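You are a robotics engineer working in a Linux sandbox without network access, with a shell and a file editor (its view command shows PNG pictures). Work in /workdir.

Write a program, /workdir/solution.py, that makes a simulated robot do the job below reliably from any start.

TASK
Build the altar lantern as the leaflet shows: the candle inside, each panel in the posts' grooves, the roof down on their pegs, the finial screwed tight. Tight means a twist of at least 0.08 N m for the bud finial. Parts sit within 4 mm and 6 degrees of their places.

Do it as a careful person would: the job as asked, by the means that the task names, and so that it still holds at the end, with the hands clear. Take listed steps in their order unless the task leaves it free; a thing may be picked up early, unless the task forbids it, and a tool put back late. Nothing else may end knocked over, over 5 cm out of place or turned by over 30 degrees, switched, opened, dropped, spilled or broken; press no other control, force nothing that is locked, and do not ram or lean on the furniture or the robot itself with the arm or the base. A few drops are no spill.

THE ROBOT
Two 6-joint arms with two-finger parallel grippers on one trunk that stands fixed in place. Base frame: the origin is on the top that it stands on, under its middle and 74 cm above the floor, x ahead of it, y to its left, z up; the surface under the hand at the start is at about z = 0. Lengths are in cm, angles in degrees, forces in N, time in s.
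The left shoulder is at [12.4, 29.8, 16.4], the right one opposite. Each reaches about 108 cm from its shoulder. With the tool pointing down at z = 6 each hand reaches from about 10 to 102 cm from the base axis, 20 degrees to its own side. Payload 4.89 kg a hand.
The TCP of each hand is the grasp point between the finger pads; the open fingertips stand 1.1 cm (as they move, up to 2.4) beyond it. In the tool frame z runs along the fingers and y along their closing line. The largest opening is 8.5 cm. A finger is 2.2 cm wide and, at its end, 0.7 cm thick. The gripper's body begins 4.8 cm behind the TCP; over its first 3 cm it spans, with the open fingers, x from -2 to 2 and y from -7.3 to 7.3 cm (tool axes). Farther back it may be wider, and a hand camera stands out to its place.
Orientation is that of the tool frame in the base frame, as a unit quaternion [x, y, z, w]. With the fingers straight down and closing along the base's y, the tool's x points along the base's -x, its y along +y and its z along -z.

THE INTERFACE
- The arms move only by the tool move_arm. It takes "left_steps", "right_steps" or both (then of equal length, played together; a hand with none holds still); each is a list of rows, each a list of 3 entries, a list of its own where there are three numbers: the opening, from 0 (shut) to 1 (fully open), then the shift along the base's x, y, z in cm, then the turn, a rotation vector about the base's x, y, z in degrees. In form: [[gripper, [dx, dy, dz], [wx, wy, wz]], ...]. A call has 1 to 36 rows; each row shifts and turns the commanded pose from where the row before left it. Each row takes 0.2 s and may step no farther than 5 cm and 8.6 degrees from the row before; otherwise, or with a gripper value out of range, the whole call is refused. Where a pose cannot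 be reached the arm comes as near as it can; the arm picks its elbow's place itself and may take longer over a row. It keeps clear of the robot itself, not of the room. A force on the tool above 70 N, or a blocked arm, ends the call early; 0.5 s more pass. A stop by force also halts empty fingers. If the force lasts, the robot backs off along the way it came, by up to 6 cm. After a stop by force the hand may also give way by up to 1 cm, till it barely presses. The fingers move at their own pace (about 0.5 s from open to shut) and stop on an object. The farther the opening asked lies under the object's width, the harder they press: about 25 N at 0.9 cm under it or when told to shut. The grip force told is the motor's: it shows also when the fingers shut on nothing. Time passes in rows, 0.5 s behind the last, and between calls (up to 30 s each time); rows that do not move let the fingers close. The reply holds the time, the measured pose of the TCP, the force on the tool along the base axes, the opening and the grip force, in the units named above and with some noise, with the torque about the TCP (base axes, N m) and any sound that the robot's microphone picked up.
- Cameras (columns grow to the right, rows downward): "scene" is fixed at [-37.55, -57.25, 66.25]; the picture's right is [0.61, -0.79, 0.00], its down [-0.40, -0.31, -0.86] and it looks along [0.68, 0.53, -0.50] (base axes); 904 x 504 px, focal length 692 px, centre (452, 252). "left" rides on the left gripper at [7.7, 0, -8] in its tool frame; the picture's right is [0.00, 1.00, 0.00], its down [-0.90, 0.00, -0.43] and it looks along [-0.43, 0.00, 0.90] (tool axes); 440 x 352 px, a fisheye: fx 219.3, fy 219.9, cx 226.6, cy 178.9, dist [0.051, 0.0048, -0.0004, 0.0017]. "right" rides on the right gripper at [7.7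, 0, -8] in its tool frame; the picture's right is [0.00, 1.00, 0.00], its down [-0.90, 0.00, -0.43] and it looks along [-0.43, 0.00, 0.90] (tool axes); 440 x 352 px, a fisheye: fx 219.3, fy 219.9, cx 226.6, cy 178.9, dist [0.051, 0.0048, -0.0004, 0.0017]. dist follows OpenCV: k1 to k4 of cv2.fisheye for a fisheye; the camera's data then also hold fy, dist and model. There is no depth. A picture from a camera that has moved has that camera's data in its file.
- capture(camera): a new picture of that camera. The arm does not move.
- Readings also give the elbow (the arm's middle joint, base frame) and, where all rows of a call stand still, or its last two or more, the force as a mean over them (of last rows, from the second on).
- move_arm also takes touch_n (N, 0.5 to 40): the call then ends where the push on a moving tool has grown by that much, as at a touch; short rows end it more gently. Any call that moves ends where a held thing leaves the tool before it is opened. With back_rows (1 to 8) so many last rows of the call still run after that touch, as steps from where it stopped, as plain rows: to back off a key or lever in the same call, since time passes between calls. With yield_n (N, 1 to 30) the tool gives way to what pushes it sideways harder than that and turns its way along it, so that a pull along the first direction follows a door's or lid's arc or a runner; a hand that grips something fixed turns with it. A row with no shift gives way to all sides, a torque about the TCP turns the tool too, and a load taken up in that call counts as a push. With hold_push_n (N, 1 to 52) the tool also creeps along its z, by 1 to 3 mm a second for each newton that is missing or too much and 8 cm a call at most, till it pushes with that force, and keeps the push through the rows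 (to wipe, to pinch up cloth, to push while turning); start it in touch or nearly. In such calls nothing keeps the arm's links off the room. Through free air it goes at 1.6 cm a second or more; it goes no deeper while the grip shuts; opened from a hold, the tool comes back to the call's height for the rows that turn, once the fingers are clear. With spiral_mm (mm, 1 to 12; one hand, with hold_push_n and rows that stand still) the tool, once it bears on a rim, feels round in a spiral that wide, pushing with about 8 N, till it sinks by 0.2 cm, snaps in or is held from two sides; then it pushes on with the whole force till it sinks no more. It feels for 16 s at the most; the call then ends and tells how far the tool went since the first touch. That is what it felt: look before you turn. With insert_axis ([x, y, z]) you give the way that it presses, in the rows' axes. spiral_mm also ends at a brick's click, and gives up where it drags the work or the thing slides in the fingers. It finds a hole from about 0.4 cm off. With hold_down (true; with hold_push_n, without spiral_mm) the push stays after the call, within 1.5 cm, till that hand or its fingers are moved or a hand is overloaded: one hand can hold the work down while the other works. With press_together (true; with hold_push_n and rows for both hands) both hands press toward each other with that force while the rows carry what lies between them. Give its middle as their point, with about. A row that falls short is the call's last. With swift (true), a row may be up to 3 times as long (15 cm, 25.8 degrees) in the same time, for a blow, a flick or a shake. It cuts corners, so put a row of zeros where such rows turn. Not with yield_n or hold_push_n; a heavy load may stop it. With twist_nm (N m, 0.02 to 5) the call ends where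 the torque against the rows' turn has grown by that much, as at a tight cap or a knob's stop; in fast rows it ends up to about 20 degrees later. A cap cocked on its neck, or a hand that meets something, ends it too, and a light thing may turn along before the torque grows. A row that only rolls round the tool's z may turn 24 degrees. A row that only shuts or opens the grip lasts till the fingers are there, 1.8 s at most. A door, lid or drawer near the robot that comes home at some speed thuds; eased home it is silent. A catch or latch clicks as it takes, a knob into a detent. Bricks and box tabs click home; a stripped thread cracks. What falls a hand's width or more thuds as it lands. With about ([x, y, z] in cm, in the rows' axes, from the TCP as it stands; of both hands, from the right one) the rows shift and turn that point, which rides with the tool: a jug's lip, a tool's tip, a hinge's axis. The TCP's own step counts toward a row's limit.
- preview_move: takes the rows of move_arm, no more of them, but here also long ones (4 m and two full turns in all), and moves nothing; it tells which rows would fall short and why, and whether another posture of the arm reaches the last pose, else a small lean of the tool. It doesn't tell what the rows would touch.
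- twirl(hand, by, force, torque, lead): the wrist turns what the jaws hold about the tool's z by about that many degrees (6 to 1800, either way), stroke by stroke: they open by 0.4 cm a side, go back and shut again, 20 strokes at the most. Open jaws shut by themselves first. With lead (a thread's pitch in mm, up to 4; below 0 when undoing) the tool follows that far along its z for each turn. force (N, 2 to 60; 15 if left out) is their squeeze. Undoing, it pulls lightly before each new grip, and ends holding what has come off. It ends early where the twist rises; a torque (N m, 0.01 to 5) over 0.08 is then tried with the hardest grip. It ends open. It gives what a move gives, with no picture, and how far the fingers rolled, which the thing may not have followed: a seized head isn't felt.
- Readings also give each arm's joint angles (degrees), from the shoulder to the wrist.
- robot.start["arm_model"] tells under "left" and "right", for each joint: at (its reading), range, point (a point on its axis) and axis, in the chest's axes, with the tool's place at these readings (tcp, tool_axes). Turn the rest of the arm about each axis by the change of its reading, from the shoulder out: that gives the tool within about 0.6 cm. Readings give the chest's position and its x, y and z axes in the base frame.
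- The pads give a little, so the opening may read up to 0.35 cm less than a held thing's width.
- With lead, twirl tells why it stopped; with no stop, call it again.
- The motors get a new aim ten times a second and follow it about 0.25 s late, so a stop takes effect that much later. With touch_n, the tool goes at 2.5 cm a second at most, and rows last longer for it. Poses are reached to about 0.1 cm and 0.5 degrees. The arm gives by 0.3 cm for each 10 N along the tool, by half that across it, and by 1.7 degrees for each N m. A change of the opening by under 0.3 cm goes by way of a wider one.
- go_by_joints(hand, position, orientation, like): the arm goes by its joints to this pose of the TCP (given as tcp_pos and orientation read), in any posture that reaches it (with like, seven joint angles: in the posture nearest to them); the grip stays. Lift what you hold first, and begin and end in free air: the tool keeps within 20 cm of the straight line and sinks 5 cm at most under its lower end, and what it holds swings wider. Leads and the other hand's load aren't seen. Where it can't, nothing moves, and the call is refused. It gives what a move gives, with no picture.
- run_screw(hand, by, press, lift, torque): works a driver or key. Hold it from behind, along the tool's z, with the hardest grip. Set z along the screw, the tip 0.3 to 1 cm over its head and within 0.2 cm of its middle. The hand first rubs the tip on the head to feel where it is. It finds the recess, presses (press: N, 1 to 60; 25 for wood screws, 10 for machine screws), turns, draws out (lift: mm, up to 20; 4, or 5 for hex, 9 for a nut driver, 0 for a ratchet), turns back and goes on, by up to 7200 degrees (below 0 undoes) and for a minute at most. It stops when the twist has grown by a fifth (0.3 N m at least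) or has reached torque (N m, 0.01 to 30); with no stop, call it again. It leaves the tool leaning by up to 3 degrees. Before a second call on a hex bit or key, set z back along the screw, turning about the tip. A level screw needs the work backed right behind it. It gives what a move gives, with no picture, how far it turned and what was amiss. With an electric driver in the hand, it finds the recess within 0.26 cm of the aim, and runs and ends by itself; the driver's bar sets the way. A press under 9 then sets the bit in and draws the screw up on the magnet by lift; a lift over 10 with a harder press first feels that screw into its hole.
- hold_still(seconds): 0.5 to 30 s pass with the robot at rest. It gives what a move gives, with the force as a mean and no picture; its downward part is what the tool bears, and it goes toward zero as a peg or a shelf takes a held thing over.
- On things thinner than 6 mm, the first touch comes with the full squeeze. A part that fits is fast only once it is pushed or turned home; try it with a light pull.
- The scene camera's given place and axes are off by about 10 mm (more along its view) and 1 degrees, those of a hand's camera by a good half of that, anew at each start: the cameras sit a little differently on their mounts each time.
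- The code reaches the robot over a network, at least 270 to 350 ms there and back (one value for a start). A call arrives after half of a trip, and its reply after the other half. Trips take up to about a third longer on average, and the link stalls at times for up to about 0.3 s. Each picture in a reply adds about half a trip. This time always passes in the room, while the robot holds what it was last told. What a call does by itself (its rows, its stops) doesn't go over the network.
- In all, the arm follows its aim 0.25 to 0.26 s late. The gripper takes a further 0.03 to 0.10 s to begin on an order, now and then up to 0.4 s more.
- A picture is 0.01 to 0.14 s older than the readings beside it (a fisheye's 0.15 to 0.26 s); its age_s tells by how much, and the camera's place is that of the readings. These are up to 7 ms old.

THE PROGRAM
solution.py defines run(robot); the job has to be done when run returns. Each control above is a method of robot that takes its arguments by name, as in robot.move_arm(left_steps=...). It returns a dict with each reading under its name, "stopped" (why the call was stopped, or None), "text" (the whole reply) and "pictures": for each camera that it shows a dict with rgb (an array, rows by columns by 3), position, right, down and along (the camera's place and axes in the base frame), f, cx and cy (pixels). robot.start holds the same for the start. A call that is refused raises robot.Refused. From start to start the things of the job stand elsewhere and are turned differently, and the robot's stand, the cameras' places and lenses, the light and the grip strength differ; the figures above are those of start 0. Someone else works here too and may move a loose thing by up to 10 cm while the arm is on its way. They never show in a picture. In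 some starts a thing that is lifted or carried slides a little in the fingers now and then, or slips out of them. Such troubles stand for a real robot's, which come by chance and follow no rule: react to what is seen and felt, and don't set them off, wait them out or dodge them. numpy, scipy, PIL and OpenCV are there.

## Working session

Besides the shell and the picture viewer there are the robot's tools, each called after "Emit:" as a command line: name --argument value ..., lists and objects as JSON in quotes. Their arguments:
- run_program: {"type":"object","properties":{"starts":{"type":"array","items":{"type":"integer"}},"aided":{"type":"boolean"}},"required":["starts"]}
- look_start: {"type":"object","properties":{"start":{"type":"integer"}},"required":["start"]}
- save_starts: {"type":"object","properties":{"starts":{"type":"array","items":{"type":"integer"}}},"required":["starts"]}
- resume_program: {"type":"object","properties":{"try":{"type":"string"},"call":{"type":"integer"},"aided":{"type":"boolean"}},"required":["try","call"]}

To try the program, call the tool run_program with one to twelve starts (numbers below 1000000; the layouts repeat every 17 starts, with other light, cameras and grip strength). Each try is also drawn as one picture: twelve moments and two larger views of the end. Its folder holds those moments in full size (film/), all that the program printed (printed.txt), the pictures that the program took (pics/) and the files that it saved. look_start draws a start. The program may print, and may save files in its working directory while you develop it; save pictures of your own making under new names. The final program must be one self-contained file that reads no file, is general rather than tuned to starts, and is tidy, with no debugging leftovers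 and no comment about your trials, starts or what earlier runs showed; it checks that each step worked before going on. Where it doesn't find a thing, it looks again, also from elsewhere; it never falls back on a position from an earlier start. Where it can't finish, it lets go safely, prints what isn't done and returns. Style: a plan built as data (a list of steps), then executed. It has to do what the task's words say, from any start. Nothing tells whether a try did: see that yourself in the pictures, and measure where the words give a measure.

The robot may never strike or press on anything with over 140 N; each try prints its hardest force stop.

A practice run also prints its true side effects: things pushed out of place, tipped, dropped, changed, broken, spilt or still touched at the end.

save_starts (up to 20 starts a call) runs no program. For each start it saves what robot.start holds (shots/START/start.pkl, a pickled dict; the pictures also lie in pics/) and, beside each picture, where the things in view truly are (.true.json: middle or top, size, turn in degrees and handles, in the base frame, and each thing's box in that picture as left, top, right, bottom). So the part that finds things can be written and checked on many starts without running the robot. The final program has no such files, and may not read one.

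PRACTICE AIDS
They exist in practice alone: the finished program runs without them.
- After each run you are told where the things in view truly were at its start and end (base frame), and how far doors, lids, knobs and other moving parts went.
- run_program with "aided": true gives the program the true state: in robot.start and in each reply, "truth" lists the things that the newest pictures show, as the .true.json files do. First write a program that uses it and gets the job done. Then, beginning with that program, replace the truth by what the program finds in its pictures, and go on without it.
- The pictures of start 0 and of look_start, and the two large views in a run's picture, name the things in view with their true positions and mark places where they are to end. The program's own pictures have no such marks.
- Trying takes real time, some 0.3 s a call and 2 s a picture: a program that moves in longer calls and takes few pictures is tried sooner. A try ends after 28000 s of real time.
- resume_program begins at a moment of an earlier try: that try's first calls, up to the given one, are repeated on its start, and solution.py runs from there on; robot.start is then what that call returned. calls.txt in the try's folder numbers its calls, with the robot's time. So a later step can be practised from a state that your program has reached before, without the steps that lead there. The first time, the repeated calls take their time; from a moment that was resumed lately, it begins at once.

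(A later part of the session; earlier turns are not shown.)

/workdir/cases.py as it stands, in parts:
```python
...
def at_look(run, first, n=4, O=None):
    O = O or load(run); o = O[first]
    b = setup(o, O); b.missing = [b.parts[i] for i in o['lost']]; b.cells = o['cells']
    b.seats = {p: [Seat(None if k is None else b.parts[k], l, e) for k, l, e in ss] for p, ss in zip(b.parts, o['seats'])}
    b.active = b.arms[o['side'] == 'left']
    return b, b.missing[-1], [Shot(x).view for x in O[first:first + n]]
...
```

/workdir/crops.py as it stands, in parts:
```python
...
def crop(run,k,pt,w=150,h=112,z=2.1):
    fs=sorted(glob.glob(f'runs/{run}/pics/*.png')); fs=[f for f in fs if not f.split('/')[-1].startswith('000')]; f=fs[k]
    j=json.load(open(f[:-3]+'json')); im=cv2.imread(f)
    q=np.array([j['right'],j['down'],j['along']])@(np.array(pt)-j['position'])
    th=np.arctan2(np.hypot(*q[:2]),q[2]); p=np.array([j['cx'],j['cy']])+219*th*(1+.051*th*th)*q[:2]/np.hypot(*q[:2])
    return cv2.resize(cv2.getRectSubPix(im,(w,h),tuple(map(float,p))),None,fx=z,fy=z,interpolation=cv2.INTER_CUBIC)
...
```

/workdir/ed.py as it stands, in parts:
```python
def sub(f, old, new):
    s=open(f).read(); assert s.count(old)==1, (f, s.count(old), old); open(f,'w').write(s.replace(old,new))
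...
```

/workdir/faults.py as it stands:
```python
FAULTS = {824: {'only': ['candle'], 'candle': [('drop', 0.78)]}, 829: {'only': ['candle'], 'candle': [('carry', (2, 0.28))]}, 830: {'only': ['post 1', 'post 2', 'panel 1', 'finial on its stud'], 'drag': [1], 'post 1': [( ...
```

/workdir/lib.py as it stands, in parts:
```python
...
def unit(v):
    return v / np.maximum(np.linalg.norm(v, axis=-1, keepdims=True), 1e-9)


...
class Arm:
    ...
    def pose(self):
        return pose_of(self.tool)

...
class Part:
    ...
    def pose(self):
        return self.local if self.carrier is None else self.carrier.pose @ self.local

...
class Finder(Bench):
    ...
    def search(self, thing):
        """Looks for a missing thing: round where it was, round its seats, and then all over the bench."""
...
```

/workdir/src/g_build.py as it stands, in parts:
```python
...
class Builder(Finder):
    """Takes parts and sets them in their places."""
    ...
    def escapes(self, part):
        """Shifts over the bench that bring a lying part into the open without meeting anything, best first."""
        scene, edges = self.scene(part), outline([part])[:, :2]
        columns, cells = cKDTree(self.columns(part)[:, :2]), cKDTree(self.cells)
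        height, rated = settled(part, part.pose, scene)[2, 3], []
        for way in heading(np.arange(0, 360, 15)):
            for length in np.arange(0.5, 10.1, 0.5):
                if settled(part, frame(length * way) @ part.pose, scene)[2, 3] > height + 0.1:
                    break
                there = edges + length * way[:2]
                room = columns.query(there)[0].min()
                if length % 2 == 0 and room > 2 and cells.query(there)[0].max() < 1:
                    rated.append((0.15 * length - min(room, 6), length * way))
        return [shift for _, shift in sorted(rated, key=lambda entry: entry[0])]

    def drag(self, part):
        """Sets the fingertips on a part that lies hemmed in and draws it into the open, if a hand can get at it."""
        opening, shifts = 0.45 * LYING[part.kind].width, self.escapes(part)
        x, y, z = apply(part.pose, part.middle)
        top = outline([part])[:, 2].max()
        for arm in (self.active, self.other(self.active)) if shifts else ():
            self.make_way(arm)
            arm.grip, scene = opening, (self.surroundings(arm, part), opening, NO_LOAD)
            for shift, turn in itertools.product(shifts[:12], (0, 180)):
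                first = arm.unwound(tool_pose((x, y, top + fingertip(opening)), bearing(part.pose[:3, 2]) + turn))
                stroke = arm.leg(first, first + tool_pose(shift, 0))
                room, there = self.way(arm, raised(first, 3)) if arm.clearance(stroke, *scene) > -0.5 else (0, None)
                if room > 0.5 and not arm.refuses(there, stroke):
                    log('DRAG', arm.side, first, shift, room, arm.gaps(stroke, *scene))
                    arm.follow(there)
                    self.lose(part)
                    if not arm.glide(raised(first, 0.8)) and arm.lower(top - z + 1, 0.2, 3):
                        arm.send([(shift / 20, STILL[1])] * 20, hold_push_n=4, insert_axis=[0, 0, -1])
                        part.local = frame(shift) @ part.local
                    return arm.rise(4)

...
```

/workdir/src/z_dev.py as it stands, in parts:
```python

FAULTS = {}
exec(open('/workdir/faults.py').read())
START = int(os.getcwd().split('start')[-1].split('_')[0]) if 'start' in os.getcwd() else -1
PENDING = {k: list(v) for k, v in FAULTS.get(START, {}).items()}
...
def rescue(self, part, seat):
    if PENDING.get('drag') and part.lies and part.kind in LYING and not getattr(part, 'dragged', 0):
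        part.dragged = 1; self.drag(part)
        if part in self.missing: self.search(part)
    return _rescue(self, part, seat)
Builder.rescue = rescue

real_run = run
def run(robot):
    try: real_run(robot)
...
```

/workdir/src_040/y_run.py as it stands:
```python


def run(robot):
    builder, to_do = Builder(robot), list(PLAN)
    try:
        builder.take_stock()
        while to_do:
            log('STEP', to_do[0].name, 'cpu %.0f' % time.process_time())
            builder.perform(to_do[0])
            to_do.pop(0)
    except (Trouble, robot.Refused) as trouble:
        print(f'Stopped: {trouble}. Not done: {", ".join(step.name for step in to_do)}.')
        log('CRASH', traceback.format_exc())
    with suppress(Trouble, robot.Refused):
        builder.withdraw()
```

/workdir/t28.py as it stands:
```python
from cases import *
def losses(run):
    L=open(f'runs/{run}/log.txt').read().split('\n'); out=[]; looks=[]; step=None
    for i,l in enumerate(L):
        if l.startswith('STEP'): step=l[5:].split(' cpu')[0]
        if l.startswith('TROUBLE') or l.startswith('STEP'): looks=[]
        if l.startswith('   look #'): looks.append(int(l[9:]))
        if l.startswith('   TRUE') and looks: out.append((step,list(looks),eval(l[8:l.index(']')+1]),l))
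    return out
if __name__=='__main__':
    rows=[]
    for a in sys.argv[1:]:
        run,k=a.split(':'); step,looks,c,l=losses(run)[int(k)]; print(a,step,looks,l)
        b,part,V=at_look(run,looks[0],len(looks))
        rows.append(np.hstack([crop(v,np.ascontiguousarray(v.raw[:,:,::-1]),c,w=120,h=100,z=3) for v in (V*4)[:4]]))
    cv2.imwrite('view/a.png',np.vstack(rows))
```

Emit:
run_program --starts '[824,829,830,831]' --aided true

```text
start 824: the program ran to its end; ended at 315 s after 154 calls; force stops 0; side effects: none; picture: runs/041_start824/film.png
truly, at the start (base frame, cm): lantern base middle [29.1, 1.2, 2.0], turned -166.0 degrees; battery candle middle [29.2, -39.0, 3.1], turned -85.0 degrees; lantern post middle [26.3, 28.1, 7.0], turned -36.0 degrees; pierced panel middle [39.9, 29.9, 5.4], turned 21.0 degrees; lantern post middle [30.0, 25.4, 7.0], turned -36.0 degrees; pierced panel middle [40.9, 27.1, 5.4], turned 21.0 degrees; lantern post middle [23.7, 24.5, 7.0], turned -36.0 degrees; pierced panel middle [42.0, 24.3, 5.4], turned 21.0 degrees; lantern post middle [27.4, 21.8, 7.0], turned -36.0 degrees; pierced panel middle [43.1, 21.5, 5.4], turned 21.0 degrees; lantern post middle [21.0, 20.8, 7.0], turned -36.0 degrees; pierced panel middle [44.2, 18.7, 5.4], turned 21.0 degrees; lantern post middle [24.8, 18.1, 7.0], turned -36.0 degrees; pierced panel middle [45.3, 15.9, 5.4], turned 21.0 degrees; lantern roof middle [32.0, -21.2, 3.2], turned -104.0 degrees; bud finial middle [11.9, -29.0, 2.1], turned -20.0 degrees
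truly, at the end (base frame, cm): lantern base middle [29.1, 1.2, 2.0], turned -166.0 degrees; battery candle middle [29.2, 1.1, 6.3], turned -61.0 degrees; lantern post middle [26.3, 28.1, 7.0], turned -36.0 degrees; pierced panel middle [39.9, 29.9, 5.4], turned 21.0 degrees; lantern post middle [30.0, 25.4, 7.0], turned -36.0 degrees; pierced panel middle [40.9, 27.1, 5.4], turned 21.0 degrees; lantern post middle [23.7, 24.5, 7.0], turned -36.0 degrees; pierced panel middle [42.0, 24.3, 5.4], turned 21.0 degrees; lantern post middle [27.4, 21.8, 7.0], turned -36.0 degrees; pierced panel middle [43.1, 21.5, 5.4], turned 21.0 degrees; lantern post middle [21.0, 20.8, 7.0], turned -36.0 degrees; pierced panel middle [44.2, 18.7, 5.4], turned 21.0 degrees; lantern post middle [24.8, 18.1, 7.0], turned -36.0 degrees; pierced panel middle [45.3, 15.9, 5.4], turned 21.0 degrees; lantern roof middle [32.0, -21.2, 3.2], turned -104.0 degrees; bud finial middle [11.9, -29.0, 2.1], turned -20.0 degrees
candle: it slipped out of the fingers

start 829: the program ran to its end; ended at 333 s after 161 calls; force stops 0; side effects: none; picture: runs/041_start829/film.png
truly, at the start (base frame, cm): lantern base middle [13.8, 14.8, 2.0], turned -105.0 degrees; battery candle middle [46.8, 13.8, 3.1], turned 22.0 degrees; lantern post middle [27.6, 47.2, 7.0], turned -15.0 degrees; pierced panel middle [43.3, 45.9, 5.4], turned -1.0 degrees; lantern post middle [32.0, 46.0, 7.0], turned -15.0 degrees; pierced panel middle [43.3, 42.9, 5.4], turned -1.0 degrees; lantern post middle [26.4, 42.8, 7.0], turned -15.0 degrees; pierced panel middle [43.2, 39.9, 5.4], turned -1.0 degrees; lantern post middle [30.9, 41.6, 7.0], turned -15.0 degrees; pierced panel middle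 [43.1, 36.9, 5.4], turned -1.0 degrees; lantern post middle [25.3, 38.5, 7.0], turned -15.0 degrees; pierced panel middle [43.1, 33.9, 5.4], turned -1.0 degrees; lantern post middle [29.7, 37.3, 7.0], turned -15.0 degrees; pierced panel middle [43.0, 30.9, 5.4], turned -1.0 degrees; lantern roof middle [38.7, -3.2, 3.2], turned 24.0 degrees; bud finial middle [25.1, -19.2, 2.1], turned 60.0 degrees
truly, at the end (base frame, cm): lantern base middle [13.8, 14.8, 2.0], turned -105.0 degrees; battery candle middle [13.8, 14.8, 6.3], turned 21.0 degrees; lantern post middle [27.6, 47.2, 7.0], turned -15.0 degrees; pierced panel middle [43.3, 45.9, 5.4], turned -1.0 degrees; lantern post middle [32.0, 46.0, 7.0], turned -15.0 degrees; pierced panel middle [43.3, 42.9, 5.4], turned -1.0 degrees; lantern post middle [26.4, 42.8, 7.0], turned -15.0 degrees; lantern post middle [30.9, 41.6, 7.0], turned -15.0 degrees; lantern post middle [25.3, 38.5, 7.0], turned -15.0 degrees; lantern post middle [29.7, 37.3, 7.0], turned -15.0 degrees; pierced panel middle [43.0, 30.9, 5.4], turned -1.0 degrees; lantern roof middle [38.7, -3.2, 3.2], turned 24.0 degrees; bud finial middle [25.1, -19.2, 2.1], turned 60.0 degrees; post block middle [28.6, 42.2, 1.2], turned -105.0 degrees; panel block middle [43.2, 38.4, 1.1], turned -91.0 degrees
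candle: it slipped out of the fingers

start 830: the program ran to its end; ended at 961 s after 486 calls; force stops 0; side effects: none; picture: runs/041_start830/film.png
truly, at the start (base frame, cm): lantern base middle [23.6, -9.9, 2.0], turned 11.0 degrees; battery candle middle [37.0, -44.7, 3.1], turned -30.0 degrees; lantern post middle [22.5, 24.1, 7.0], turned -21.0 degrees; pierced panel middle [39.0, 23.8, 5.4], turned -1.0 degrees; lantern post middle [26.8, 22.4, 7.0], turned -21.0 degrees; pierced panel middle [39.0, 20.8, 5.4], turned -1.0 degrees; lantern post middle [20.8, 19.9, 7.0], turned -21.0 degrees; pierced panel middle [38.9, 17.8, 5.4], turned -1.0 degrees; lantern post middle [25.1, 18.2, 7.0], turned -21.0 degrees; pierced panel middle [38.9, 14.8, 5.4], turned -1.0 degrees; lantern post middle [19.2, 15.7, 7.0], turned -21.0 degrees; pierced panel middle [38.9, 11.8, 5.4], turned -1.0 degrees; lantern post middle [23.5, 14.0, 7.0], turned -21.0 degrees; pierced panel middle [38.8, 8.8, 5.4], turned -1.0 degrees; lantern roof middle [31.5, -30.5, 3.2], turned -90.0 degrees; bud finial middle [11.5, -25.6, 2.1], turned 42.0 degrees
truly, at the end (base frame, cm): lantern base middle [23.5, -10.0, 2.0], turned 10.0 degrees; battery candle middle [37.0, -44.7, 3.1], turned -30.0 degrees; lantern post middle [22.4, 23.9, 7.0], turned -21.0 degrees; pierced panel middle [39.0, 23.8, 5.4], turned -1.0 degrees; lantern post middle [26.6, 22.3, 7.0], turned -21.0 degrees; pierced panel middle [39.0, 20.8, 5.4], turned -1.0 degrees; lantern post middle [30.1, -8.8, 7.8], turned 10.0 degrees; pierced panel middle [38.9, 17.8, 5.4], turned -1.0 degrees; lantern post middle [25.0, 18.1, 7.0], turned -21.0 degrees; pierced panel middle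 [38.9, 14.8, 5.4], turned -1.0 degrees; lantern post middle [25.8, -3.8, 7.8], turned 70.0 degrees; pierced panel middle [38.9, 11.8, 5.4], turned -1.0 degrees; lantern post middle [23.4, 13.9, 7.0], turned -21.0 degrees; pierced panel middle [28.0, -6.3, 8.2], turned -50.0 degrees; lantern roof middle [31.6, -30.4, 3.2], turned -90.0 degrees; bud finial middle [31.6, -30.4, 7.9], turned 19.0 degrees
post 1: it slipped out of the fingers
post 1: no arm can take the post to its place
panel 1: it slipped out of the fingers
finial on its stud: it slipped out of the fingers

start 831: the program ran to its end; ended at 1088 s after 531 calls; force stops 0; side effects: none; picture: runs/041_start831/film.png
truly, at the start (base frame, cm): lantern base middle [8.2, -17.8, 2.0], turned 120.0 degrees; battery candle middle [33.0, -10.7, 3.1], turned 168.0 degrees; lantern post middle [10.7, 12.9, 7.0], turned 27.0 degrees; pierced panel middle [34.1, 15.2, 5.4], turned -8.0 degrees; lantern post middle [14.8, 15.0, 7.0], turned 27.0 degrees; pierced panel middle [33.6, 12.2, 5.4], turned -8.0 degrees; lantern post middle [12.8, 8.9, 7.0], turned 27.0 degrees; pierced panel middle [33.2, 9.3, 5.4], turned -8.0 degrees; lantern post middle [16.9, 11.0, 7.0], turned 27.0 degrees; pierced panel middle [32.7, 6.3, 5.4], turned -8.0 degrees; lantern post middle [14.8, 4.9, 7.0], turned 27.0 degrees; pierced panel middle [32.3, 3.3, 5.4], turned -8.0 degrees; lantern post middle [18.9, 7.0, 7.0], turned 27.0 degrees; pierced panel middle [31.9, 0.4, 5.4], turned -8.0 degrees; lantern roof middle [30.7, -27.6, 3.2], turned -5.0 degrees; bud finial middle [21.0, -42.5, 2.1], turned 76.0 degrees
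truly, at the end (base frame, cm): lantern base middle [8.2, -17.8, 2.0], turned 120.0 degrees; battery candle middle [33.0, -10.7, 3.1], turned 168.0 degrees; lantern post middle [10.7, 12.9, 7.0], turned 27.0 degrees; pierced panel middle [34.1, 15.2, 5.4], turned -8.0 degrees; lantern post middle [14.8, 15.0, 7.0], turned 27.0 degrees; pierced panel middle [33.6, 12.3, 5.4], turned -8.0 degrees; lantern post middle [11.5, -12.1, 7.8], turned 60.0 degrees; pierced panel middle [33.2, 9.3, 5.4], turned -8.0 degrees; lantern post middle [16.9, 11.0, 7.0], turned 27.0 degrees; pierced panel middle [32.8, 6.3, 5.4], turned -8.0 degrees; lantern post middle [14.8, -17.8, 7.8], turned 0.0 degrees; pierced panel middle [32.4, 3.3, 5.4], turned -8.0 degrees; lantern post middle [18.9, 7.0, 7.0], turned 27.0 degrees; pierced panel middle [13.1, -15.0, 8.2], turned 120.0 degrees; lantern roof middle [30.8, -27.5, 3.2], turned -5.0 degrees; bud finial middle [30.8, -27.5, 7.9], turned 29.0 degrees
post 1: it slipped out of the fingers
panel 1: it slipped out of the fingers
finial on its stud: it slipped out of the fingers
```

```bash
cd /workdir; for r in 824 829 830 831; do echo == $r; grep -E "^STEP|TROUBLE|DRAG|LOCATE|TRUE|INJECT|^approach|hold_push_n': 4" runs/041_start$r/log.txt | awk '/^STEP/{s=$0;next}{if(s){print s;s=""};print}' | cut -c1-200; done
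```

```text
== 824
STEP candle cpu 20
approach left [-60.   0.] 0 room 2.5 2.5
INJECT candle ('drop', 0.78)
TROUBLE it slipped out of the fingers
LOCATE candle 0.95 [28.82 -5.99  5.25] [0. 0. 1.]
   TRUE [28.8, -6.0, 6.3] tilt 0 off 1.05 found carrier None
approach left [-60.   0.] 0 room 2.5 2.5
== 829
STEP candle cpu 20
approach left [0. 0.] 300 room 2.5 2.5
INJECT candle ('carry', (2, 0.28))
TROUBLE it slipped out of the fingers
LOCATE candle 1.02 [42.81 15.02  1.92] [-0.98  0.21  0.  ]
   TRUE [41.9, 15.2, 1.9] tilt 90 off 0.93 found carrier None
approach left [-30. -60.] 0 room 2.5 2.5
== 830
STEP post 1 cpu 20
approach left [0. 0.] 0 room 2.5 2.5
INJECT post 1 ('drop', 0.6)
TROUBLE it slipped out of the fingers
LOCATE post 1.0 [31.68  9.1   1.  ] [0.22 0.98 0.  ]
   TRUE [31.7, 9.1, 1.0] tilt 90 off 0.02 found carrier None
TROUBLE no arm can take the post to its place
approach right [0. 0.] 0 room 2.5 2.5
STEP post 2 cpu 62
approach right [ 5.54 90.  ] 0 room 2.5 2.5
approach right [ 5.54 60.  ] 0 room 2.5 2.4
approach right [0. 0.] 0 room 2.4 2.5
STEP panel 1 cpu 87
approach right [0. 0.] 180 room 2.4 2.5
INJECT panel 1 ('drop', 0.55)
TROUBLE it slipped out of the fingers
LOCATE panel 0.96 [32.39 -2.37  2.02] [ 0.25  0.93 -0.26]
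   TRUE [32.4, -2.3, 2.0] tilt 74 off 0.08 found carrier None
DRAG right [  32.39   -2.37    6.25 -105.18    0.      0.  ] [3.86 1.04 0.  ] 2.5 [ 5.4  17.07  0.54 27.33]
   [708] r 20r {'hold_push_n': 4, 'insert_axis': [0, 0, -1]} pose=[  36.23   -1.3     3.63 -105.21    0.14   -0.18] miss=[ -0.77  -0.71 -16.2 ] F=[-0.1  0.1 -0.3] w=2.58 g=0.1  
LOCATE panel 1.04 [34.11 -2.08  0.26] [-0.21 -0.98  0.  ]
   TRUE [34.1, -2.1, 0.3] tilt 90 off 0.05 found carrier None
approach right [-90.  60.] 180 room 2.5 2.5
approach right [-180.    0.] 0 room 2.5 2.5
STEP finial on its stud cpu 102
approach left [-60.   0.] 30 room 2.5 2.5
INJECT finial on its stud ('drop', 0.3)
TROUBLE it slipped out of the fingers
LOCATE finial 1.04 [ 18.08 -27.07   2.  ] [0. 0. 1.]
   TRUE [18.1, -27.1, 2.1] tilt 0 off 0.11 found carrier None
approach left [-30.   0.] 0 room 2.5 2.5
== 831
STEP post 1 cpu 21
approach left [0. 0.] 0 room 2.5 2.5
INJECT post 1 ('drop', 0.4)
TROUBLE it slipped out of the fingers
LOCATE post 0.98 [18.51 -0.59  1.  ] [ 0.57  0.82 -0.  ]
   TRUE [18.6, -0.6, 1.0] tilt 90 off 0.09 found carrier None
DRAG left [18.51 -0.59  4.4  55.56  0.    0.  ] [ 2.   -3.46  0.  ] 2.5 [ 3.85 15.33  2.   32.33]
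   [311] l 20r {'hold_push_n': 4, 'insert_axis': [0, 0, -1]} pose=[20.49 -3.99  4.02 55.69  0.21 -0.15] miss=[ 0.68  0.65 -0.9 ] F=[-0.6  0.9  3.7] w=0.99 g=1.1  
LOCATE post 1.01 [20.67 -4.02  1.  ] [0.57 0.82 0.  ]
   TRUE [20.7, -4.0, 1.0] tilt 90 off 0.04 found carrier None
approach left [23.1 90. ] 0 room 2.5 2.5
approach right [23.1 45. ] 0 room 2.5 2.5
approach right [0. 0.] 0 room 2.5 2.5
STEP post 2 cpu 73
approach right [0. 0.] 0 room 2.5 2.5
STEP panel 1 cpu 75
approach right [0. 0.] 180 room 2.5 2.5
INJECT panel 1 ('drop', 0.45)
TROUBLE it slipped out of the fingers
LOCATE panel 0.99 [24.38 -4.21  1.27] [0.6  0.77 0.21]
   TRUE [24.4, -4.2, 1.3] tilt 77 off 0.04 found carrier None
DRAG right [24.38 -4.21  4.97 52.02  0.    0.  ] [-2.83 -2.83  0.  ] 2.5 [14.81 12.49  0.55 23.57]
   [714] r 20r {'hold_push_n': 4, 'insert_axis': [0, 0, -1]} pose=[21.65 -6.96  2.87 51.95  0.   -0.  ] miss=[  1.66  -0.13 -12.9 ] F=[0.9 1.9 6.1] w=2.6 g=0.2  
LOCATE panel 1.05 [23.16 -5.51  0.26] [0.62 0.78 0.  ]
   TRUE [23.2, -5.5, 0.3] tilt 90 off 0.06 found carrier None
approach right [90. 60.] 0 room 1.2 2.5
approach left [90. 60.] 0 room 2.5 2.5
approach left [0. 0.] 180 room 2.5 2.5
STEP finial on its stud cpu 91
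approach left [-60.   0.] 0 room 1.1 1.2
approach left [-90.   0.] 30 room 1.1 1.2
approach left [-60.   0.] 30 room 1.1 1.2
approach left [-90.   0.] 0 room 1.1 1.2
approach left [-120.    0.] 30 room 1.1 1.2
approach left [-120.    0.] 60 room 1.1 1.2
approach left [-150.    0.] 30 room 1.1 1.2
INJECT finial on its stud ('drop', 0.5)
TROUBLE it slipped out of the fingers
LOCATE finial 1.05 [ 26.21 -38.94   1.35] [-0.79 -0.61 -0.  ]
   TRUE [26.3, -38.9, 1.3] tilt 90 off 0.11 found carrier None
DRAG left [  26.21  -38.94    5.11 -142.22    0.      0.  ] [-4.24 -4.24  0.  ] 2.5 [ 1.17 21.99  2.12 26.78]
   [950] l 20r {'hold_push_n': 4, 'insert_axis': [0, 0, -1]} pose=[  21.98  -43.19    2.95 -142.08    0.11    0.04] miss=[ -0.1   0.  -19.4] F=[ 0.7 -0.2  0.3] w=1.18 g=0.1  
LOCATE finial 1.05 [ 26.5  -38.67   1.35] [-0.76 -0.65 -0.  ]
   TRUE [26.6, -38.7, 1.3] tilt 90 off 0.12 found carrier None
approach right [  30. -105.] 0 room 2.5 2.5
approach right [ 30. -60.] 60 room 2.5 2.5
```

```bash
cd /workdir; python3 - <<'E'
from ed import *
G='src/g_build.py'
sub(G,"rated.append((0.15 * length - min(room, 6), length * way))","rated.append((0.15 * length - min(room, 6) + 6 * (way @ part.pose[:3, 2]) ** 2, length * way))")
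sub(G,"Shifts over the bench that bring a lying part into the open without meeting anything, best first.","Shifts that bring a lying part into the open, best first; across its length the fingertips hold it best.")
sub(G,"hold_push_n=4, insert","hold_push_n=8, insert")
sub('src/z_dev.py',"""        part.dragged = 1; self.drag(part)
        if part in self.missing: self.search(part)
""","""        part.dragged = 1
        for sign in PENDING['drag']:
            ax = part.pose[:3, 2]; self.escapes = lambda p: [s for s in Builder.escapes(self, p) if np.linalg.norm(s) > 3.5 and (not sign or sign * unit(s) @ ax > 0.9)]
            self.drag(part); del self.escapes
            if part in self.missing: self.search(part)
            if not part.lies: break
""")
F={s:{'only':['candle','finial on its stud'],'drag':[0,1,-1],'candle':[('carry',(2+s%2,0.28))],'finial on its stud':[('carry',(2+s%2,0.25))]} for s in (832,833,834,835)}
open('faults.py','w').write('FAULTS = '+repr(F)+'\n')
E
./build.sh src/y_run.py src/z_dev.py
```

```text
(no output)
```

Emit:
run_program --starts '[832,833,834,835]' --aided true

```text
start 832: the program ran to its end; ended at 1119 s after 641 calls; force stops 0; side effects: none; picture: runs/042_start832/film.png
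truly, at the start (base frame, cm): lantern base middle [35.1, 8.2, 2.0], turned 102.0 degrees; lantern post middle [12.6, 23.8, 7.0], turned 1.0 degrees; pierced panel middle [41.2, 44.8, 5.4], turned -3.0 degrees; lantern post middle [17.2, 23.9, 7.0], turned 2.0 degrees; pierced panel middle [41.0, 41.8, 5.4], turned -3.0 degrees; pierced panel middle [40.9, 38.8, 5.4], turned -3.0 degrees; lantern post middle [17.3, 19.4, 7.0], turned 1.0 degrees; pierced panel middle [40.7, 35.8, 5.4], turned -3.0 degrees; lantern post middle [12.8, 14.8, 7.0], turned 1.0 degrees; pierced panel middle [40.6, 32.8, 5.4], turned -3.0 degrees; lantern post middle [17.4, 14.9, 7.0], turned 1.0 degrees; pierced panel middle [40.5, 29.8, 5.4], turned -3.0 degrees; lantern roof middle [37.5, -16.1, 3.2], turned -120.0 degrees; bud finial middle [8.4, -4.7, 2.1], turned -91.0 degrees; panel block middle [40.8, 37.3, 1.1], turned -93.0 degrees; post block middle [15.0, 19.4, 1.2], turned -89.0 degrees
truly, at the end (base frame, cm): lantern base middle [35.1, 8.2, 2.0], turned 102.0 degrees; battery candle middle [22.5, -34.2, 1.9], turned 43.0 degrees; lantern post middle [12.7, 23.8, 7.0], turned 1.0 degrees; pierced panel middle [41.2, 44.8, 5.4], turned -3.0 degrees; lantern post middle [17.2, 23.9, 7.0], turned 2.0 degrees; pierced panel middle [41.0, 41.8, 5.4], turned -3.0 degrees; lantern post middle [12.7, 19.3, 7.0], turned 1.0 degrees; pierced panel middle [40.9, 38.8, 5.4], turned -3.0 degrees; lantern post middle [17.3, 19.4, 7.0], turned 1.0 degrees; pierced panel middle [40.7, 35.8, 5.4], turned -3.0 degrees; lantern post middle [12.8, 14.8, 7.0], turned 1.0 degrees; pierced panel middle [40.6, 32.8, 5.4], turned -3.0 degrees; lantern post middle [17.4, 14.9, 7.0], turned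 1.0 degrees; pierced panel middle [40.5, 29.8, 5.4], turned -3.0 degrees; lantern roof middle [37.5, -16.1, 3.2], turned -120.0 degrees; bud finial middle [8.4, -4.7, 2.1], turned -91.0 degrees
candle: it slipped out of the fingers
candle: the candle does not go into its place
candle: the candle does not go into its place
candle: the candle does not go into its place
candle: the candle does not go into its place
candle: the candle slid in the fingers
Stopped: candle keeps failing. Not done: candle, post 1, post 2, post 3, post 4, post 5, post 6, panel 1, panel 2, panel 3, panel 4, panel 5, panel 6, roof, finial on its stud, finial tight.

start 833: the program ran to its end; ended at 327 s after 127 calls; force stops 0; side effects: lan candle is still touched; picture: runs/042_start833/film.png
truly, at the start (base frame, cm): lantern base middle [14.9, -9.1, 2.0], turned -95.0 degrees; battery candle middle [10.8, 10.6, 3.1], turned -156.0 degrees; lantern post middle [17.9, 18.2, 7.0], turned 0.0 degrees; pierced panel middle [32.4, 29.3, 5.4], turned 2.0 degrees; lantern post middle [22.5, 18.2, 7.0], turned 0.0 degrees; pierced panel middle [32.5, 26.3, 5.4], turned 2.0 degrees; lantern post middle [17.9, 13.7, 7.0], turned 0.0 degrees; pierced panel middle [32.7, 23.3, 5.4], turned 2.0 degrees; lantern post middle [22.5, 13.7, 7.0], turned 0.0 degrees; pierced panel middle [32.8, 20.3, 5.4], turned 2.0 degrees; lantern post middle [17.9, 9.2, 7.0], turned 0.0 degrees; pierced panel middle [32.9, 17.3, 5.4], turned 2.0 degrees; lantern post middle [22.5, 9.2, 7.0], turned 0.0 degrees; pierced panel middle [33.0, 14.3, 5.4], turned 2.0 degrees; lantern roof middle [27.1, -31.6, 3.2], turned -78.0 degrees; bud finial middle [32.6, -4.1, 2.1], turned 143.0 degrees
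truly, at the end (base frame, cm): lantern base middle [14.9, -9.1, 2.0], turned -95.0 degrees; battery candle middle [5.6, 3.3, 1.9], turned 37.0 degrees; lantern post middle [17.9, 18.2, 7.0], turned 0.0 degrees; pierced panel middle [32.4, 29.3, 5.4], turned 2.0 degrees; lantern post middle [22.5, 18.2, 7.0], turned 0.0 degrees; pierced panel middle [32.5, 26.3, 5.4], turned 2.0 degrees; lantern post middle [17.9, 13.7, 7.0], turned 0.0 degrees; pierced panel middle [32.7, 23.3, 5.4], turned 2.0 degrees; lantern post middle [22.5, 13.7, 7.0], turned 0.0 degrees; pierced panel middle [32.8, 20.3, 5.4], turned 2.0 degrees; lantern post middle [17.9, 9.2, 7.0], turned 0.0 degrees; pierced panel middle [32.9, 17.3, 5.4], turned 2.0 degrees; lantern post middle [22.5, 9.2, 7.0], turned 0.0 degrees; pierced panel middle [33.0, 14.3, 5.4], turned 2.0 degrees; lantern roof middle [27.1, -31.6, 3.2], turned -78.0 degrees; bud finial middle [32.6, -4.1, 2.1], turned 143.0 degrees
candle: it slipped out of the fingers
candle: no arm can take the candle to its place
candle: no arm can take the candle to its place
candle: no arm can take the candle to its place
candle: no arm can take the candle to its place
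candle: no arm can take the candle to its place
Stopped: candle keeps failing. Not done: candle, post 1, post 2, post 3, post 4, post 5, post 6, panel 1, panel 2, panel 3, panel 4, panel 5, panel 6, roof, finial on its stud, finial tight.

start 834: the program ran to its end; ended at 666 s after 312 calls; force stops 0; side effects: none; picture: runs/042_start834/film.png
truly, at the start (base frame, cm): lantern base middle [30.3, -14.9, 2.0], turned -180.0 degrees; battery candle middle [12.6, -24.7, 3.1], turned -28.0 degrees; lantern post middle [7.7, 16.8, 7.0], turned 13.0 degrees; pierced panel middle [31.7, 25.5, 5.4], turned -12.0 degrees; lantern post middle [12.2, 17.9, 7.0], turned 13.0 degrees; pierced panel middle [31.1, 22.5, 5.4], turned -12.0 degrees; lantern post middle [8.8, 12.4, 7.0], turned 13.0 degrees; pierced panel middle [30.4, 19.6, 5.4], turned -12.0 degrees; lantern post middle [13.2, 13.5, 7.0], turned 13.0 degrees; pierced panel middle [29.8, 16.7, 5.4], turned -12.0 degrees; lantern post middle [9.8, 8.1, 7.0], turned 13.0 degrees; pierced panel middle [29.2, 13.7, 5.4], turned -12.0 degrees; lantern post middle [14.3, 9.1, 7.0], turned 13.0 degrees; pierced panel middle [28.6, 10.8, 5.4], turned -12.0 degrees; lantern roof middle [31.0, -34.6, 3.2], turned 90.0 degrees; bud finial middle [26.9, 1.0, 2.1], turned -39.0 degrees
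truly, at the end (base frame, cm): lantern base middle [30.3, -14.9, 2.0], turned -180.0 degrees; battery candle middle [30.3, -14.9, 6.3], turned -64.0 degrees; lantern post middle [7.7, 16.8, 7.0], turned 13.0 degrees; pierced panel middle [31.7, 25.5, 5.4], turned -12.0 degrees; lantern post middle [12.2, 17.9, 7.0], turned 13.0 degrees; pierced panel middle [31.1, 22.5, 5.4], turned -12.0 degrees; lantern post middle [8.8, 12.4, 7.0], turned 13.0 degrees; pierced panel middle [30.4, 19.6, 5.4], turned -12.0 degrees; lantern post middle [13.2, 13.5, 7.0], turned 13.0 degrees; pierced panel middle [29.8, 16.7, 5.4], turned -12.0 degrees; lantern post middle [9.8, 8.1, 7.0], turned 13.0 degrees; pierced panel middle [29.2, 13.7, 5.4], turned -12.0 degrees; lantern post middle [14.3, 9.1, 7.0], turned 13.0 degrees; pierced panel middle [28.6, 10.8, 5.4], turned -12.0 degrees; lantern roof middle [31.0, -34.5, 3.2], turned 90.0 degrees; bud finial middle [31.0, -34.5, 7.9], turned -59.0 degrees
candle: it slipped out of the fingers
finial on its stud: it slipped out of the fingers

start 835: the program ran to its end; ended at 423 s after 221 calls; force stops 0; side effects: none; picture: runs/042_start835/film.png
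truly, at the start (base frame, cm): lantern base middle [19.9, 5.3, 2.0], turned 147.0 degrees; battery candle middle [14.4, -11.6, 3.1], turned -33.0 degrees; lantern post middle [14.6, 30.4, 7.0], turned -5.0 degrees; pierced panel middle [37.5, 27.0, 5.4], turned 1.0 degrees; lantern post middle [19.1, 30.0, 7.0], turned -5.0 degrees; pierced panel middle [37.5, 24.0, 5.4], turned 1.0 degrees; lantern post middle [14.2, 25.9, 7.0], turned -5.0 degrees; pierced panel middle [37.5, 21.0, 5.4], turned 1.0 degrees; lantern post middle [18.7, 25.5, 7.0], turned -5.0 degrees; pierced panel middle [37.5, 18.0, 5.4], turned 1.0 degrees; lantern post middle [13.7, 21.4, 7.0], turned -6.0 degrees; pierced panel middle [37.6, 15.0, 5.4], turned 1.0 degrees; lantern post middle [18.3, 21.0, 7.0], turned -5.0 degrees; pierced panel middle [37.6, 12.0, 5.4], turned 1.0 degrees; lantern roof middle [30.3, -23.7, 3.2], turned 175.0 degrees; bud finial middle [37.3, -7.8, 2.1], turned -20.0 degrees
truly, at the end (base frame, cm): lantern base middle [19.9, 5.3, 2.0], turned 147.0 degrees; battery candle middle [19.9, 5.3, 6.3], turned -8.0 degrees; lantern post middle [14.6, 30.4, 7.0], turned -5.0 degrees; pierced panel middle [37.5, 27.0, 5.4], turned 1.0 degrees; lantern post middle [19.1, 30.0, 7.0], turned -5.0 degrees; pierced panel middle [37.5, 24.0, 5.4], turned 1.0 degrees; lantern post middle [14.2, 25.9, 7.0], turned -5.0 degrees; pierced panel middle [37.5, 21.0, 5.4], turned 1.0 degrees; lantern post middle [18.7, 25.5, 7.0], turned -5.0 degrees; pierced panel middle [37.5, 18.0, 5.4], turned 1.0 degrees; lantern post middle [13.7, 21.4, 7.0], turned -6.0 degrees; pierced panel middle [37.6, 15.0, 5.4], turned 1.0 degrees; lantern post middle [18.3, 21.0, 7.0], turned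 -5.0 degrees; pierced panel middle [37.6, 12.0, 5.4], turned 1.0 degrees; lantern roof middle [30.4, -23.9, 3.2], turned 175.0 degrees; bud finial middle [30.4, -23.9, 7.9], turned -62.0 degrees
candle: it slipped out of the fingers
finial on its stud: it slipped out of the fingers
```

```bash
cd /workdir; for r in 832 833 834 835; do echo == $r; grep -E "^STEP|TROUBLE|DRAG|LOCATE|TRUE|INJECT|^approach|20r \{'hold_push_n': 8|^held|^sight candle" runs/042_start$r/log.txt | awk '/^STEP/{s=$0;next}{if(s){print s;s=""};print}' | cut -c1-170 | head -48; done
```

```text
== 832
STEP candle cpu 26
approach left [-60.   0.] 60 room 2.5 2.5
sight candle 0.99 54 [ 0.02 -0.05  0.    0.    0.   -0.2 ]
held candle [0.67 0.42 0.27 0.17 0.29 0.29 0.26] foot [ 0.11 -0.   -0.11] turn [ 0.    0.53 -0.  ]
INJECT candle ('carry', (2, 0.28))
TROUBLE it slipped out of the fingers
LOCATE candle 1.04 [ 25.81 -29.91   1.92] [ 0.65 -0.76 -0.  ]
   TRUE [26.4, -30.7, 1.9] tilt 90 off 0.98 found carrier None
DRAG left [ 25.81 -29.91   6.24 -49.74   0.     0.  ] [-2.83 -2.83  0.  ] 2.5 [ 5.52 21.99  5.44 36.5 ]
   [288] l 20r {'hold_push_n': 8, 'insert_axis': [0, 0, -1]} pose=[ 23.14 -32.72   5.95 -49.69   0.3    0.11] miss=[0.76 0.8  0.7 ] F=[ 2.2  1.2 10.3] w=1.8 g=1.7  
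LOCATE candle 1.03 [ 22.87 -32.82   1.92] [ 0.66 -0.75 -0.  ]
   TRUE [23.5, -33.6, 1.9] tilt 90 off 1.00 found carrier None
DRAG left [ 22.87 -32.82   6.24 -48.71   0.     0.  ] [ 3.46 -2.    0.  ] 2.5 [ 5.44 21.99  4.88 36.5 ]
   [347] l 20r {'hold_push_n': 8, 'insert_axis': [0, 0, -1]} pose=[ 26.16 -34.9    5.81 -48.77  -0.26  -0.01] miss=[-1.16 -2.06 -1.6 ] F=[-2.5  0.2  7.5] w=1.79 g=1.4  
LOCATE candle 1.02 [ 25.25 -35.65   1.92] [ 0.66 -0.75 -0.  ]
   TRUE [25.9, -36.4, 1.9] tilt 90 off 1.00 found carrier None
DRAG left [ 25.25 -35.65   6.24 -48.92   0.     0.  ] [-3.46  2.    0.  ] 2.5 [ 4.84 21.99  4.34 36.5 ]
   [405] l 20r {'hold_push_n': 8, 'insert_axis': [0, 0, -1]} pose=[ 21.95 -33.76   5.83 -49.03   0.3    0.11] miss=[ 2.56 -1.2  -0.7 ] F=[ 2.2 -1.   9.4] w=1.8 g=0.9  
LOCATE candle 1.03 [ 21.96 -33.68   1.92] [-0.66  0.75 -0.  ]
   TRUE [22.6, -34.4, 1.9] tilt 90 off 0.97 found carrier None
approach left [-60. -60.] 30 room 2.5 2.5
approach left [-60. -60.] 120 room 2.5 2.5
approach left [120.  60.] 150 room 2.5 0.7
sight candle 0.82 45 [ 0.02  0.01 -0.06  0.11 -0.19 -0.  ]
held candle [0.65 0.61 0.14] foot [0.03 0.   0.  ] turn [ 0.   -0.17 -0.  ]
held candle [0.59 0.49 0.15] foot [ 0.05  0.   -0.01] turn [-0.   -0.33 -0.  ]
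held candle [0.16 0.5  0.13] foot [0.05 0.   0.02] turn [ 0.    0.25 -0.  ]
held candle [0.19 0.51 0.16] foot [0.06 0.   0.01] turn [-0.    0.28  0.  ]
held candle [0.17 0.49 0.11] foot [0.05 0.   0.02] turn [-0.    0.26 -0.  ]
held candle [0.17 0.48 0.15] foot [0.06 0.   0.01] turn [ 0.    0.19 -0.  ]
held candle [0.17 0.5  0.15] foot [ 0.06 -0.    0.02] turn [ 0.    0.23 -0.  ]
held candle [0.16 0.45 0.15] foot [ 0.06 -0.    0.02] turn [ 0.    0.27 -0.  ]
held candle [0.19 0.49 0.11] foot [0.06 0.   0.01] turn [-0.    0.24 -0.  ]
held candle [0.17 0.48 0.16] foot [0.06 0.   0.02] turn [-0.    0.31 -0.  ]
held candle [0.21 0.47 0.15] foot [0.06 0.   0.02] turn [-0.    0.25 -0.  ]
held candle [0.15 0.74 0.14] foot [ 0.05  0.   -0.12] turn [-0.    0.55 -0.  ]
held candle [0.81 0.75 0.13] foot [ 0.08  0.   -0.18] turn [-0.    0.71 -0.  ]
held candle [0.76 0.7  0.12] foot [ 0.09  0.01 -0.19] turn [-0.    0.86 -0.  ]
held candle [0.86 0.75 0.14] foot [ 0.12  0.01 -0.21] turn [-0.    0.98 -0.  ]
held candle [0.86 0.66 0.11] foot [ 0.12  0.01 -0.21] turn [ 0.    1.01 -0.  ]
held candle [0.85 0.76 0.15] foot [ 0.12  0.01 -0.22] turn [ 0.    1.07 -0.  ]
held candle [0.86 0.76 0.16] foot [ 0.13  0.01 -0.22] turn [-0.    1.09 -0.  ]
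held candle [0.85 0.75 0.14] foot [ 0.13  0.01 -0.22] turn [-0.    1.15 -0.  ]
held candle [0.82 0.76 0.16] foot [ 0.13  0.01 -0.22] turn [-0.    1.19 -0.  ]
held candle [0.81 0.61 0.1 ] foot [ 0.14  0.01 -0.22] turn [-0.    1.26 -0.  ]
TROUBLE the candle does not go into its place
LOCATE candle 1.02 [ 21.85 -33.5    1.92] [-0.66  0.75 -0.  ]
   TRUE [22.5, -34.3, 1.9] tilt 90 off 1.03 found carrier None
== 833
STEP candle cpu 26
approach left [0. 0.] 0 room 2.5 2.5
sight candle 0.97 56 [ 0.09 -0.01  0.    0.    0.   -0.03]
held candle [0.77 0.61 0.47 0.28 0.25 0.22 0.28] foot [ 0.04 -0.   -0.03] turn [ 0.    0.12 -0.  ]
INJECT candle ('carry', (3, 0.28))
TROUBLE it slipped out of the fingers
LOCATE candle 0.96 [5.06 4.16 1.92] [ 0.6 -0.8  0. ]
   TRUE [5.6, 3.3, 1.9] tilt 90 off 1.02 found carrier None
TROUBLE no arm can take the candle to its place
TROUBLE no arm can take the candle to its place
TROUBLE no arm can take the candle to its place
TROUBLE no arm can take the candle to its place
TROUBLE no arm can take the candle to its place
== 834
STEP candle cpu 25
approach left [-90.   0.] 30 room 2.5 2.5
sight candle 0.92 54 [-0.05  0.03  0.    0.    0.    0.01]
held candle [0.66 0.45 0.34 0.26 0.25 0.22 0.29] foot [ 0.04 -0.01 -0.12] turn [-0.    0.24 -0.  ]
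INJECT candle ('carry', (2, 0.28))
TROUBLE it slipped out of the fingers
LOCATE candle 0.99 [ 16.79 -21.3    1.92] [0.86 0.52 0.  ]
   TRUE [17.6, -20.7, 1.9] tilt 90 off 1.01 found carrier None
DRAG left [ 16.79 -21.3    6.24  31.18   0.     0.  ] [-4.    6.93  0.  ] 2.5 [ 3.85 20.41  5.44 36.5 ]
   [309] l 20r {'hold_push_n': 8, 'insert_axis': [0, 0, -1]} pose=[ 12.73 -14.4    5.83  31.47  -0.08  -0.14] miss=[-0.35  0.56 -0.5 ] F=[ 0.7 -2.4  7.2] w=1.79 g=2.0  
LOCATE candle 1.0 [ 12.81 -14.19   1.92] [0.86 0.51 0.  ]
   TRUE [13.7, -13.7, 1.9] tilt 90 off 1.02 found carrier None
DRAG left [ 12.81 -14.19   6.24  30.74   0.     0.  ] [2.83 2.83 0.  ] 2.5 [ 3.85 19.58  5.   36.5 ]
   [374] l 20r {'hold_push_n': 8, 'insert_axis': [0, 0, -1]} pose=[ 15.62 -11.49   5.85  30.74  -0.35  -0.45] miss=[-1.11 -1.93 -0.8 ] F=[-1.2 -1.   7.4] w=1.73 g=0.7  
LOCATE candle 0.98 [ 15.63 -11.47   1.92] [0.86 0.5  0.  ]
   TRUE [16.5, -10.9, 1.9] tilt 90 off 1.04 found carrier None
DRAG left [ 15.63 -11.47   6.24  30.31   0.     0.  ] [-3.86 -1.04  0.  ] 2.5 [ 3.85 19.61  4.98 36.5 ]
   [440] l 20r {'hold_push_n': 8, 'insert_axis': [0, 0, -1]} pose=[ 12.07 -12.56   5.84  30.38  -0.14   0.08] miss=[ 2.31 -0.64 -0.8 ] F=[1.5 0.1 8.2] w=1.79 g=1.3  
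LOCATE candle 1.01 [ 11.83 -12.22   1.92] [0.87 0.49 0.  ]
   TRUE [12.7, -11.7, 1.9] tilt 90 off 1.01 found carrier None
approach left [30. 60.] 0 room 2.5 2.5
sight candle 0.77 56 [-0.01  0.01 -0.06 -0.15 -0.08  0.  ]
held candle [0.74 0.68 0.68] foot [ 0.05 -0.   -0.  ] turn [ 0.   -0.05  0.  ]
held candle [0.61 0.55 0.55] foot [ 0.02 -0.   -0.08] turn [0.   0.31 0.  ]
held candle [0.63 0.57 0.15] foot [ 0.   -0.01 -0.05] turn [0.   0.14 0.  ]
STEP finial on its stud cpu 56
approach left [-30.   0.] 0 room 2.5 2.5
held finial [0.89 0.76 0.73 0.2  0.07] foot [-0.01 -0.01 -0.06] turn [0.   0.12 0.  ]
INJECT finial on its stud ('carry', (2, 0.25))
TROUBLE it slipped out of the fingers
LOCATE finial 1.09 [27.11  1.27  2.05] [0. 0. 1.]
   TRUE [27.2, 1.3, 2.1] tilt 0 off 0.11 found carrier None
approach left [-30.   0.] 0 room 2.5 2.5
held finial [0.98 0.89 0.82 0.22 0.15] foot [-0.01 -0.   -0.07] turn [ 0.    0.07 -0.  ]
held finial [ 0.95  0.8   0.77  0.07 -0.01] foot [ 0.   -0.01 -0.07] turn [ 0.    0.21 -0.  ]
== 835
STEP candle cpu 25
approach left [-90.   0.] 60 room 2.5 2.5
sight candle 0.97 55 [-0.09 -0.03  0.    0.    0.   -0.01]
held candle [0.71 0.54 0.44 0.28 0.26 0.26 0.23] foot [ 0.09 -0.   -0.09] turn [-0.   0.5 -0. ]
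INJECT candle ('carry', (3, 0.28))
TROUBLE it slipped out of the fingers
LOCATE candle 1.1 [ 14.61 -11.34   2.13] [0. 0. 1.]
   TRUE [14.6, -11.3, 3.1] tilt 0 off 0.98 found carrier None
approach left [-90.   0.] 60 room 2.5 2.5
sight candle 1.00 55 [ 0.01 -0.02 -0.    0.    0.   -0.  ]
held candle [0.69 0.5  0.44 0.24 0.25 0.23 0.26] foot [ 0.03 -0.   -0.07] turn [ 0.    0.21 -0.  ]
held candle [0.8  0.74 0.54 0.3  0.32 0.32 0.48] foot [ 0.04 -0.01 -0.08] turn [ 0.    0.39 -0.  ]
STEP finial on its stud cpu 29
approach left [-60.   0.] 0 room 2.5 2.5
held finial [0.93 0.73 0.42 0.11 0.05] foot [-0.03 -0.01 -0.2 ] turn [ 0.    0.19 -0.  ]
INJECT finial on its stud ('carry', (3, 0.25))
TROUBLE it slipped out of the fingers
LOCATE finial 1.1 [37.5  -7.49  2.02] [-0. -0.  1.]
   TRUE [37.5, -7.5, 2.1] tilt 0 off 0.08 found carrier None
approach left [-30.   0.] 330 room 2.5 2.5
held finial [0.89 0.78 0.54 0.21 0.11] foot [ 0.04 -0.   -0.17] turn [-0.   0.5  0. ]
held finial [0.96 0.85 0.64 0.22 0.07] foot [ 0.1 -0.  -0.2] turn [-0.    1.01  0.  ]
```

```bash
cd /workdir; cat > t43.py <<'E'
from t28 import *
rows=[]
for run,k in (('042_start832',3),('042_start832',0),('042_start834',0),('042_start833',0),('040_start829',0)):
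    step,looks,c,l=losses(run)[k]; n=min(4,len(looks)); b,part,V=at_look(run,looks[-n],n)
    rows.append(np.hstack([crop(v,np.ascontiguousarray(v.raw[:,:,::-1]),c,w=60,h=44,z=5) for v in (V*4)[:4]]))
cv2.imwrite('view/a.png',np.vstack(rows))
E
OMP_NUM_THREADS=1 python3 t43.py
```

```text
(no output)
```

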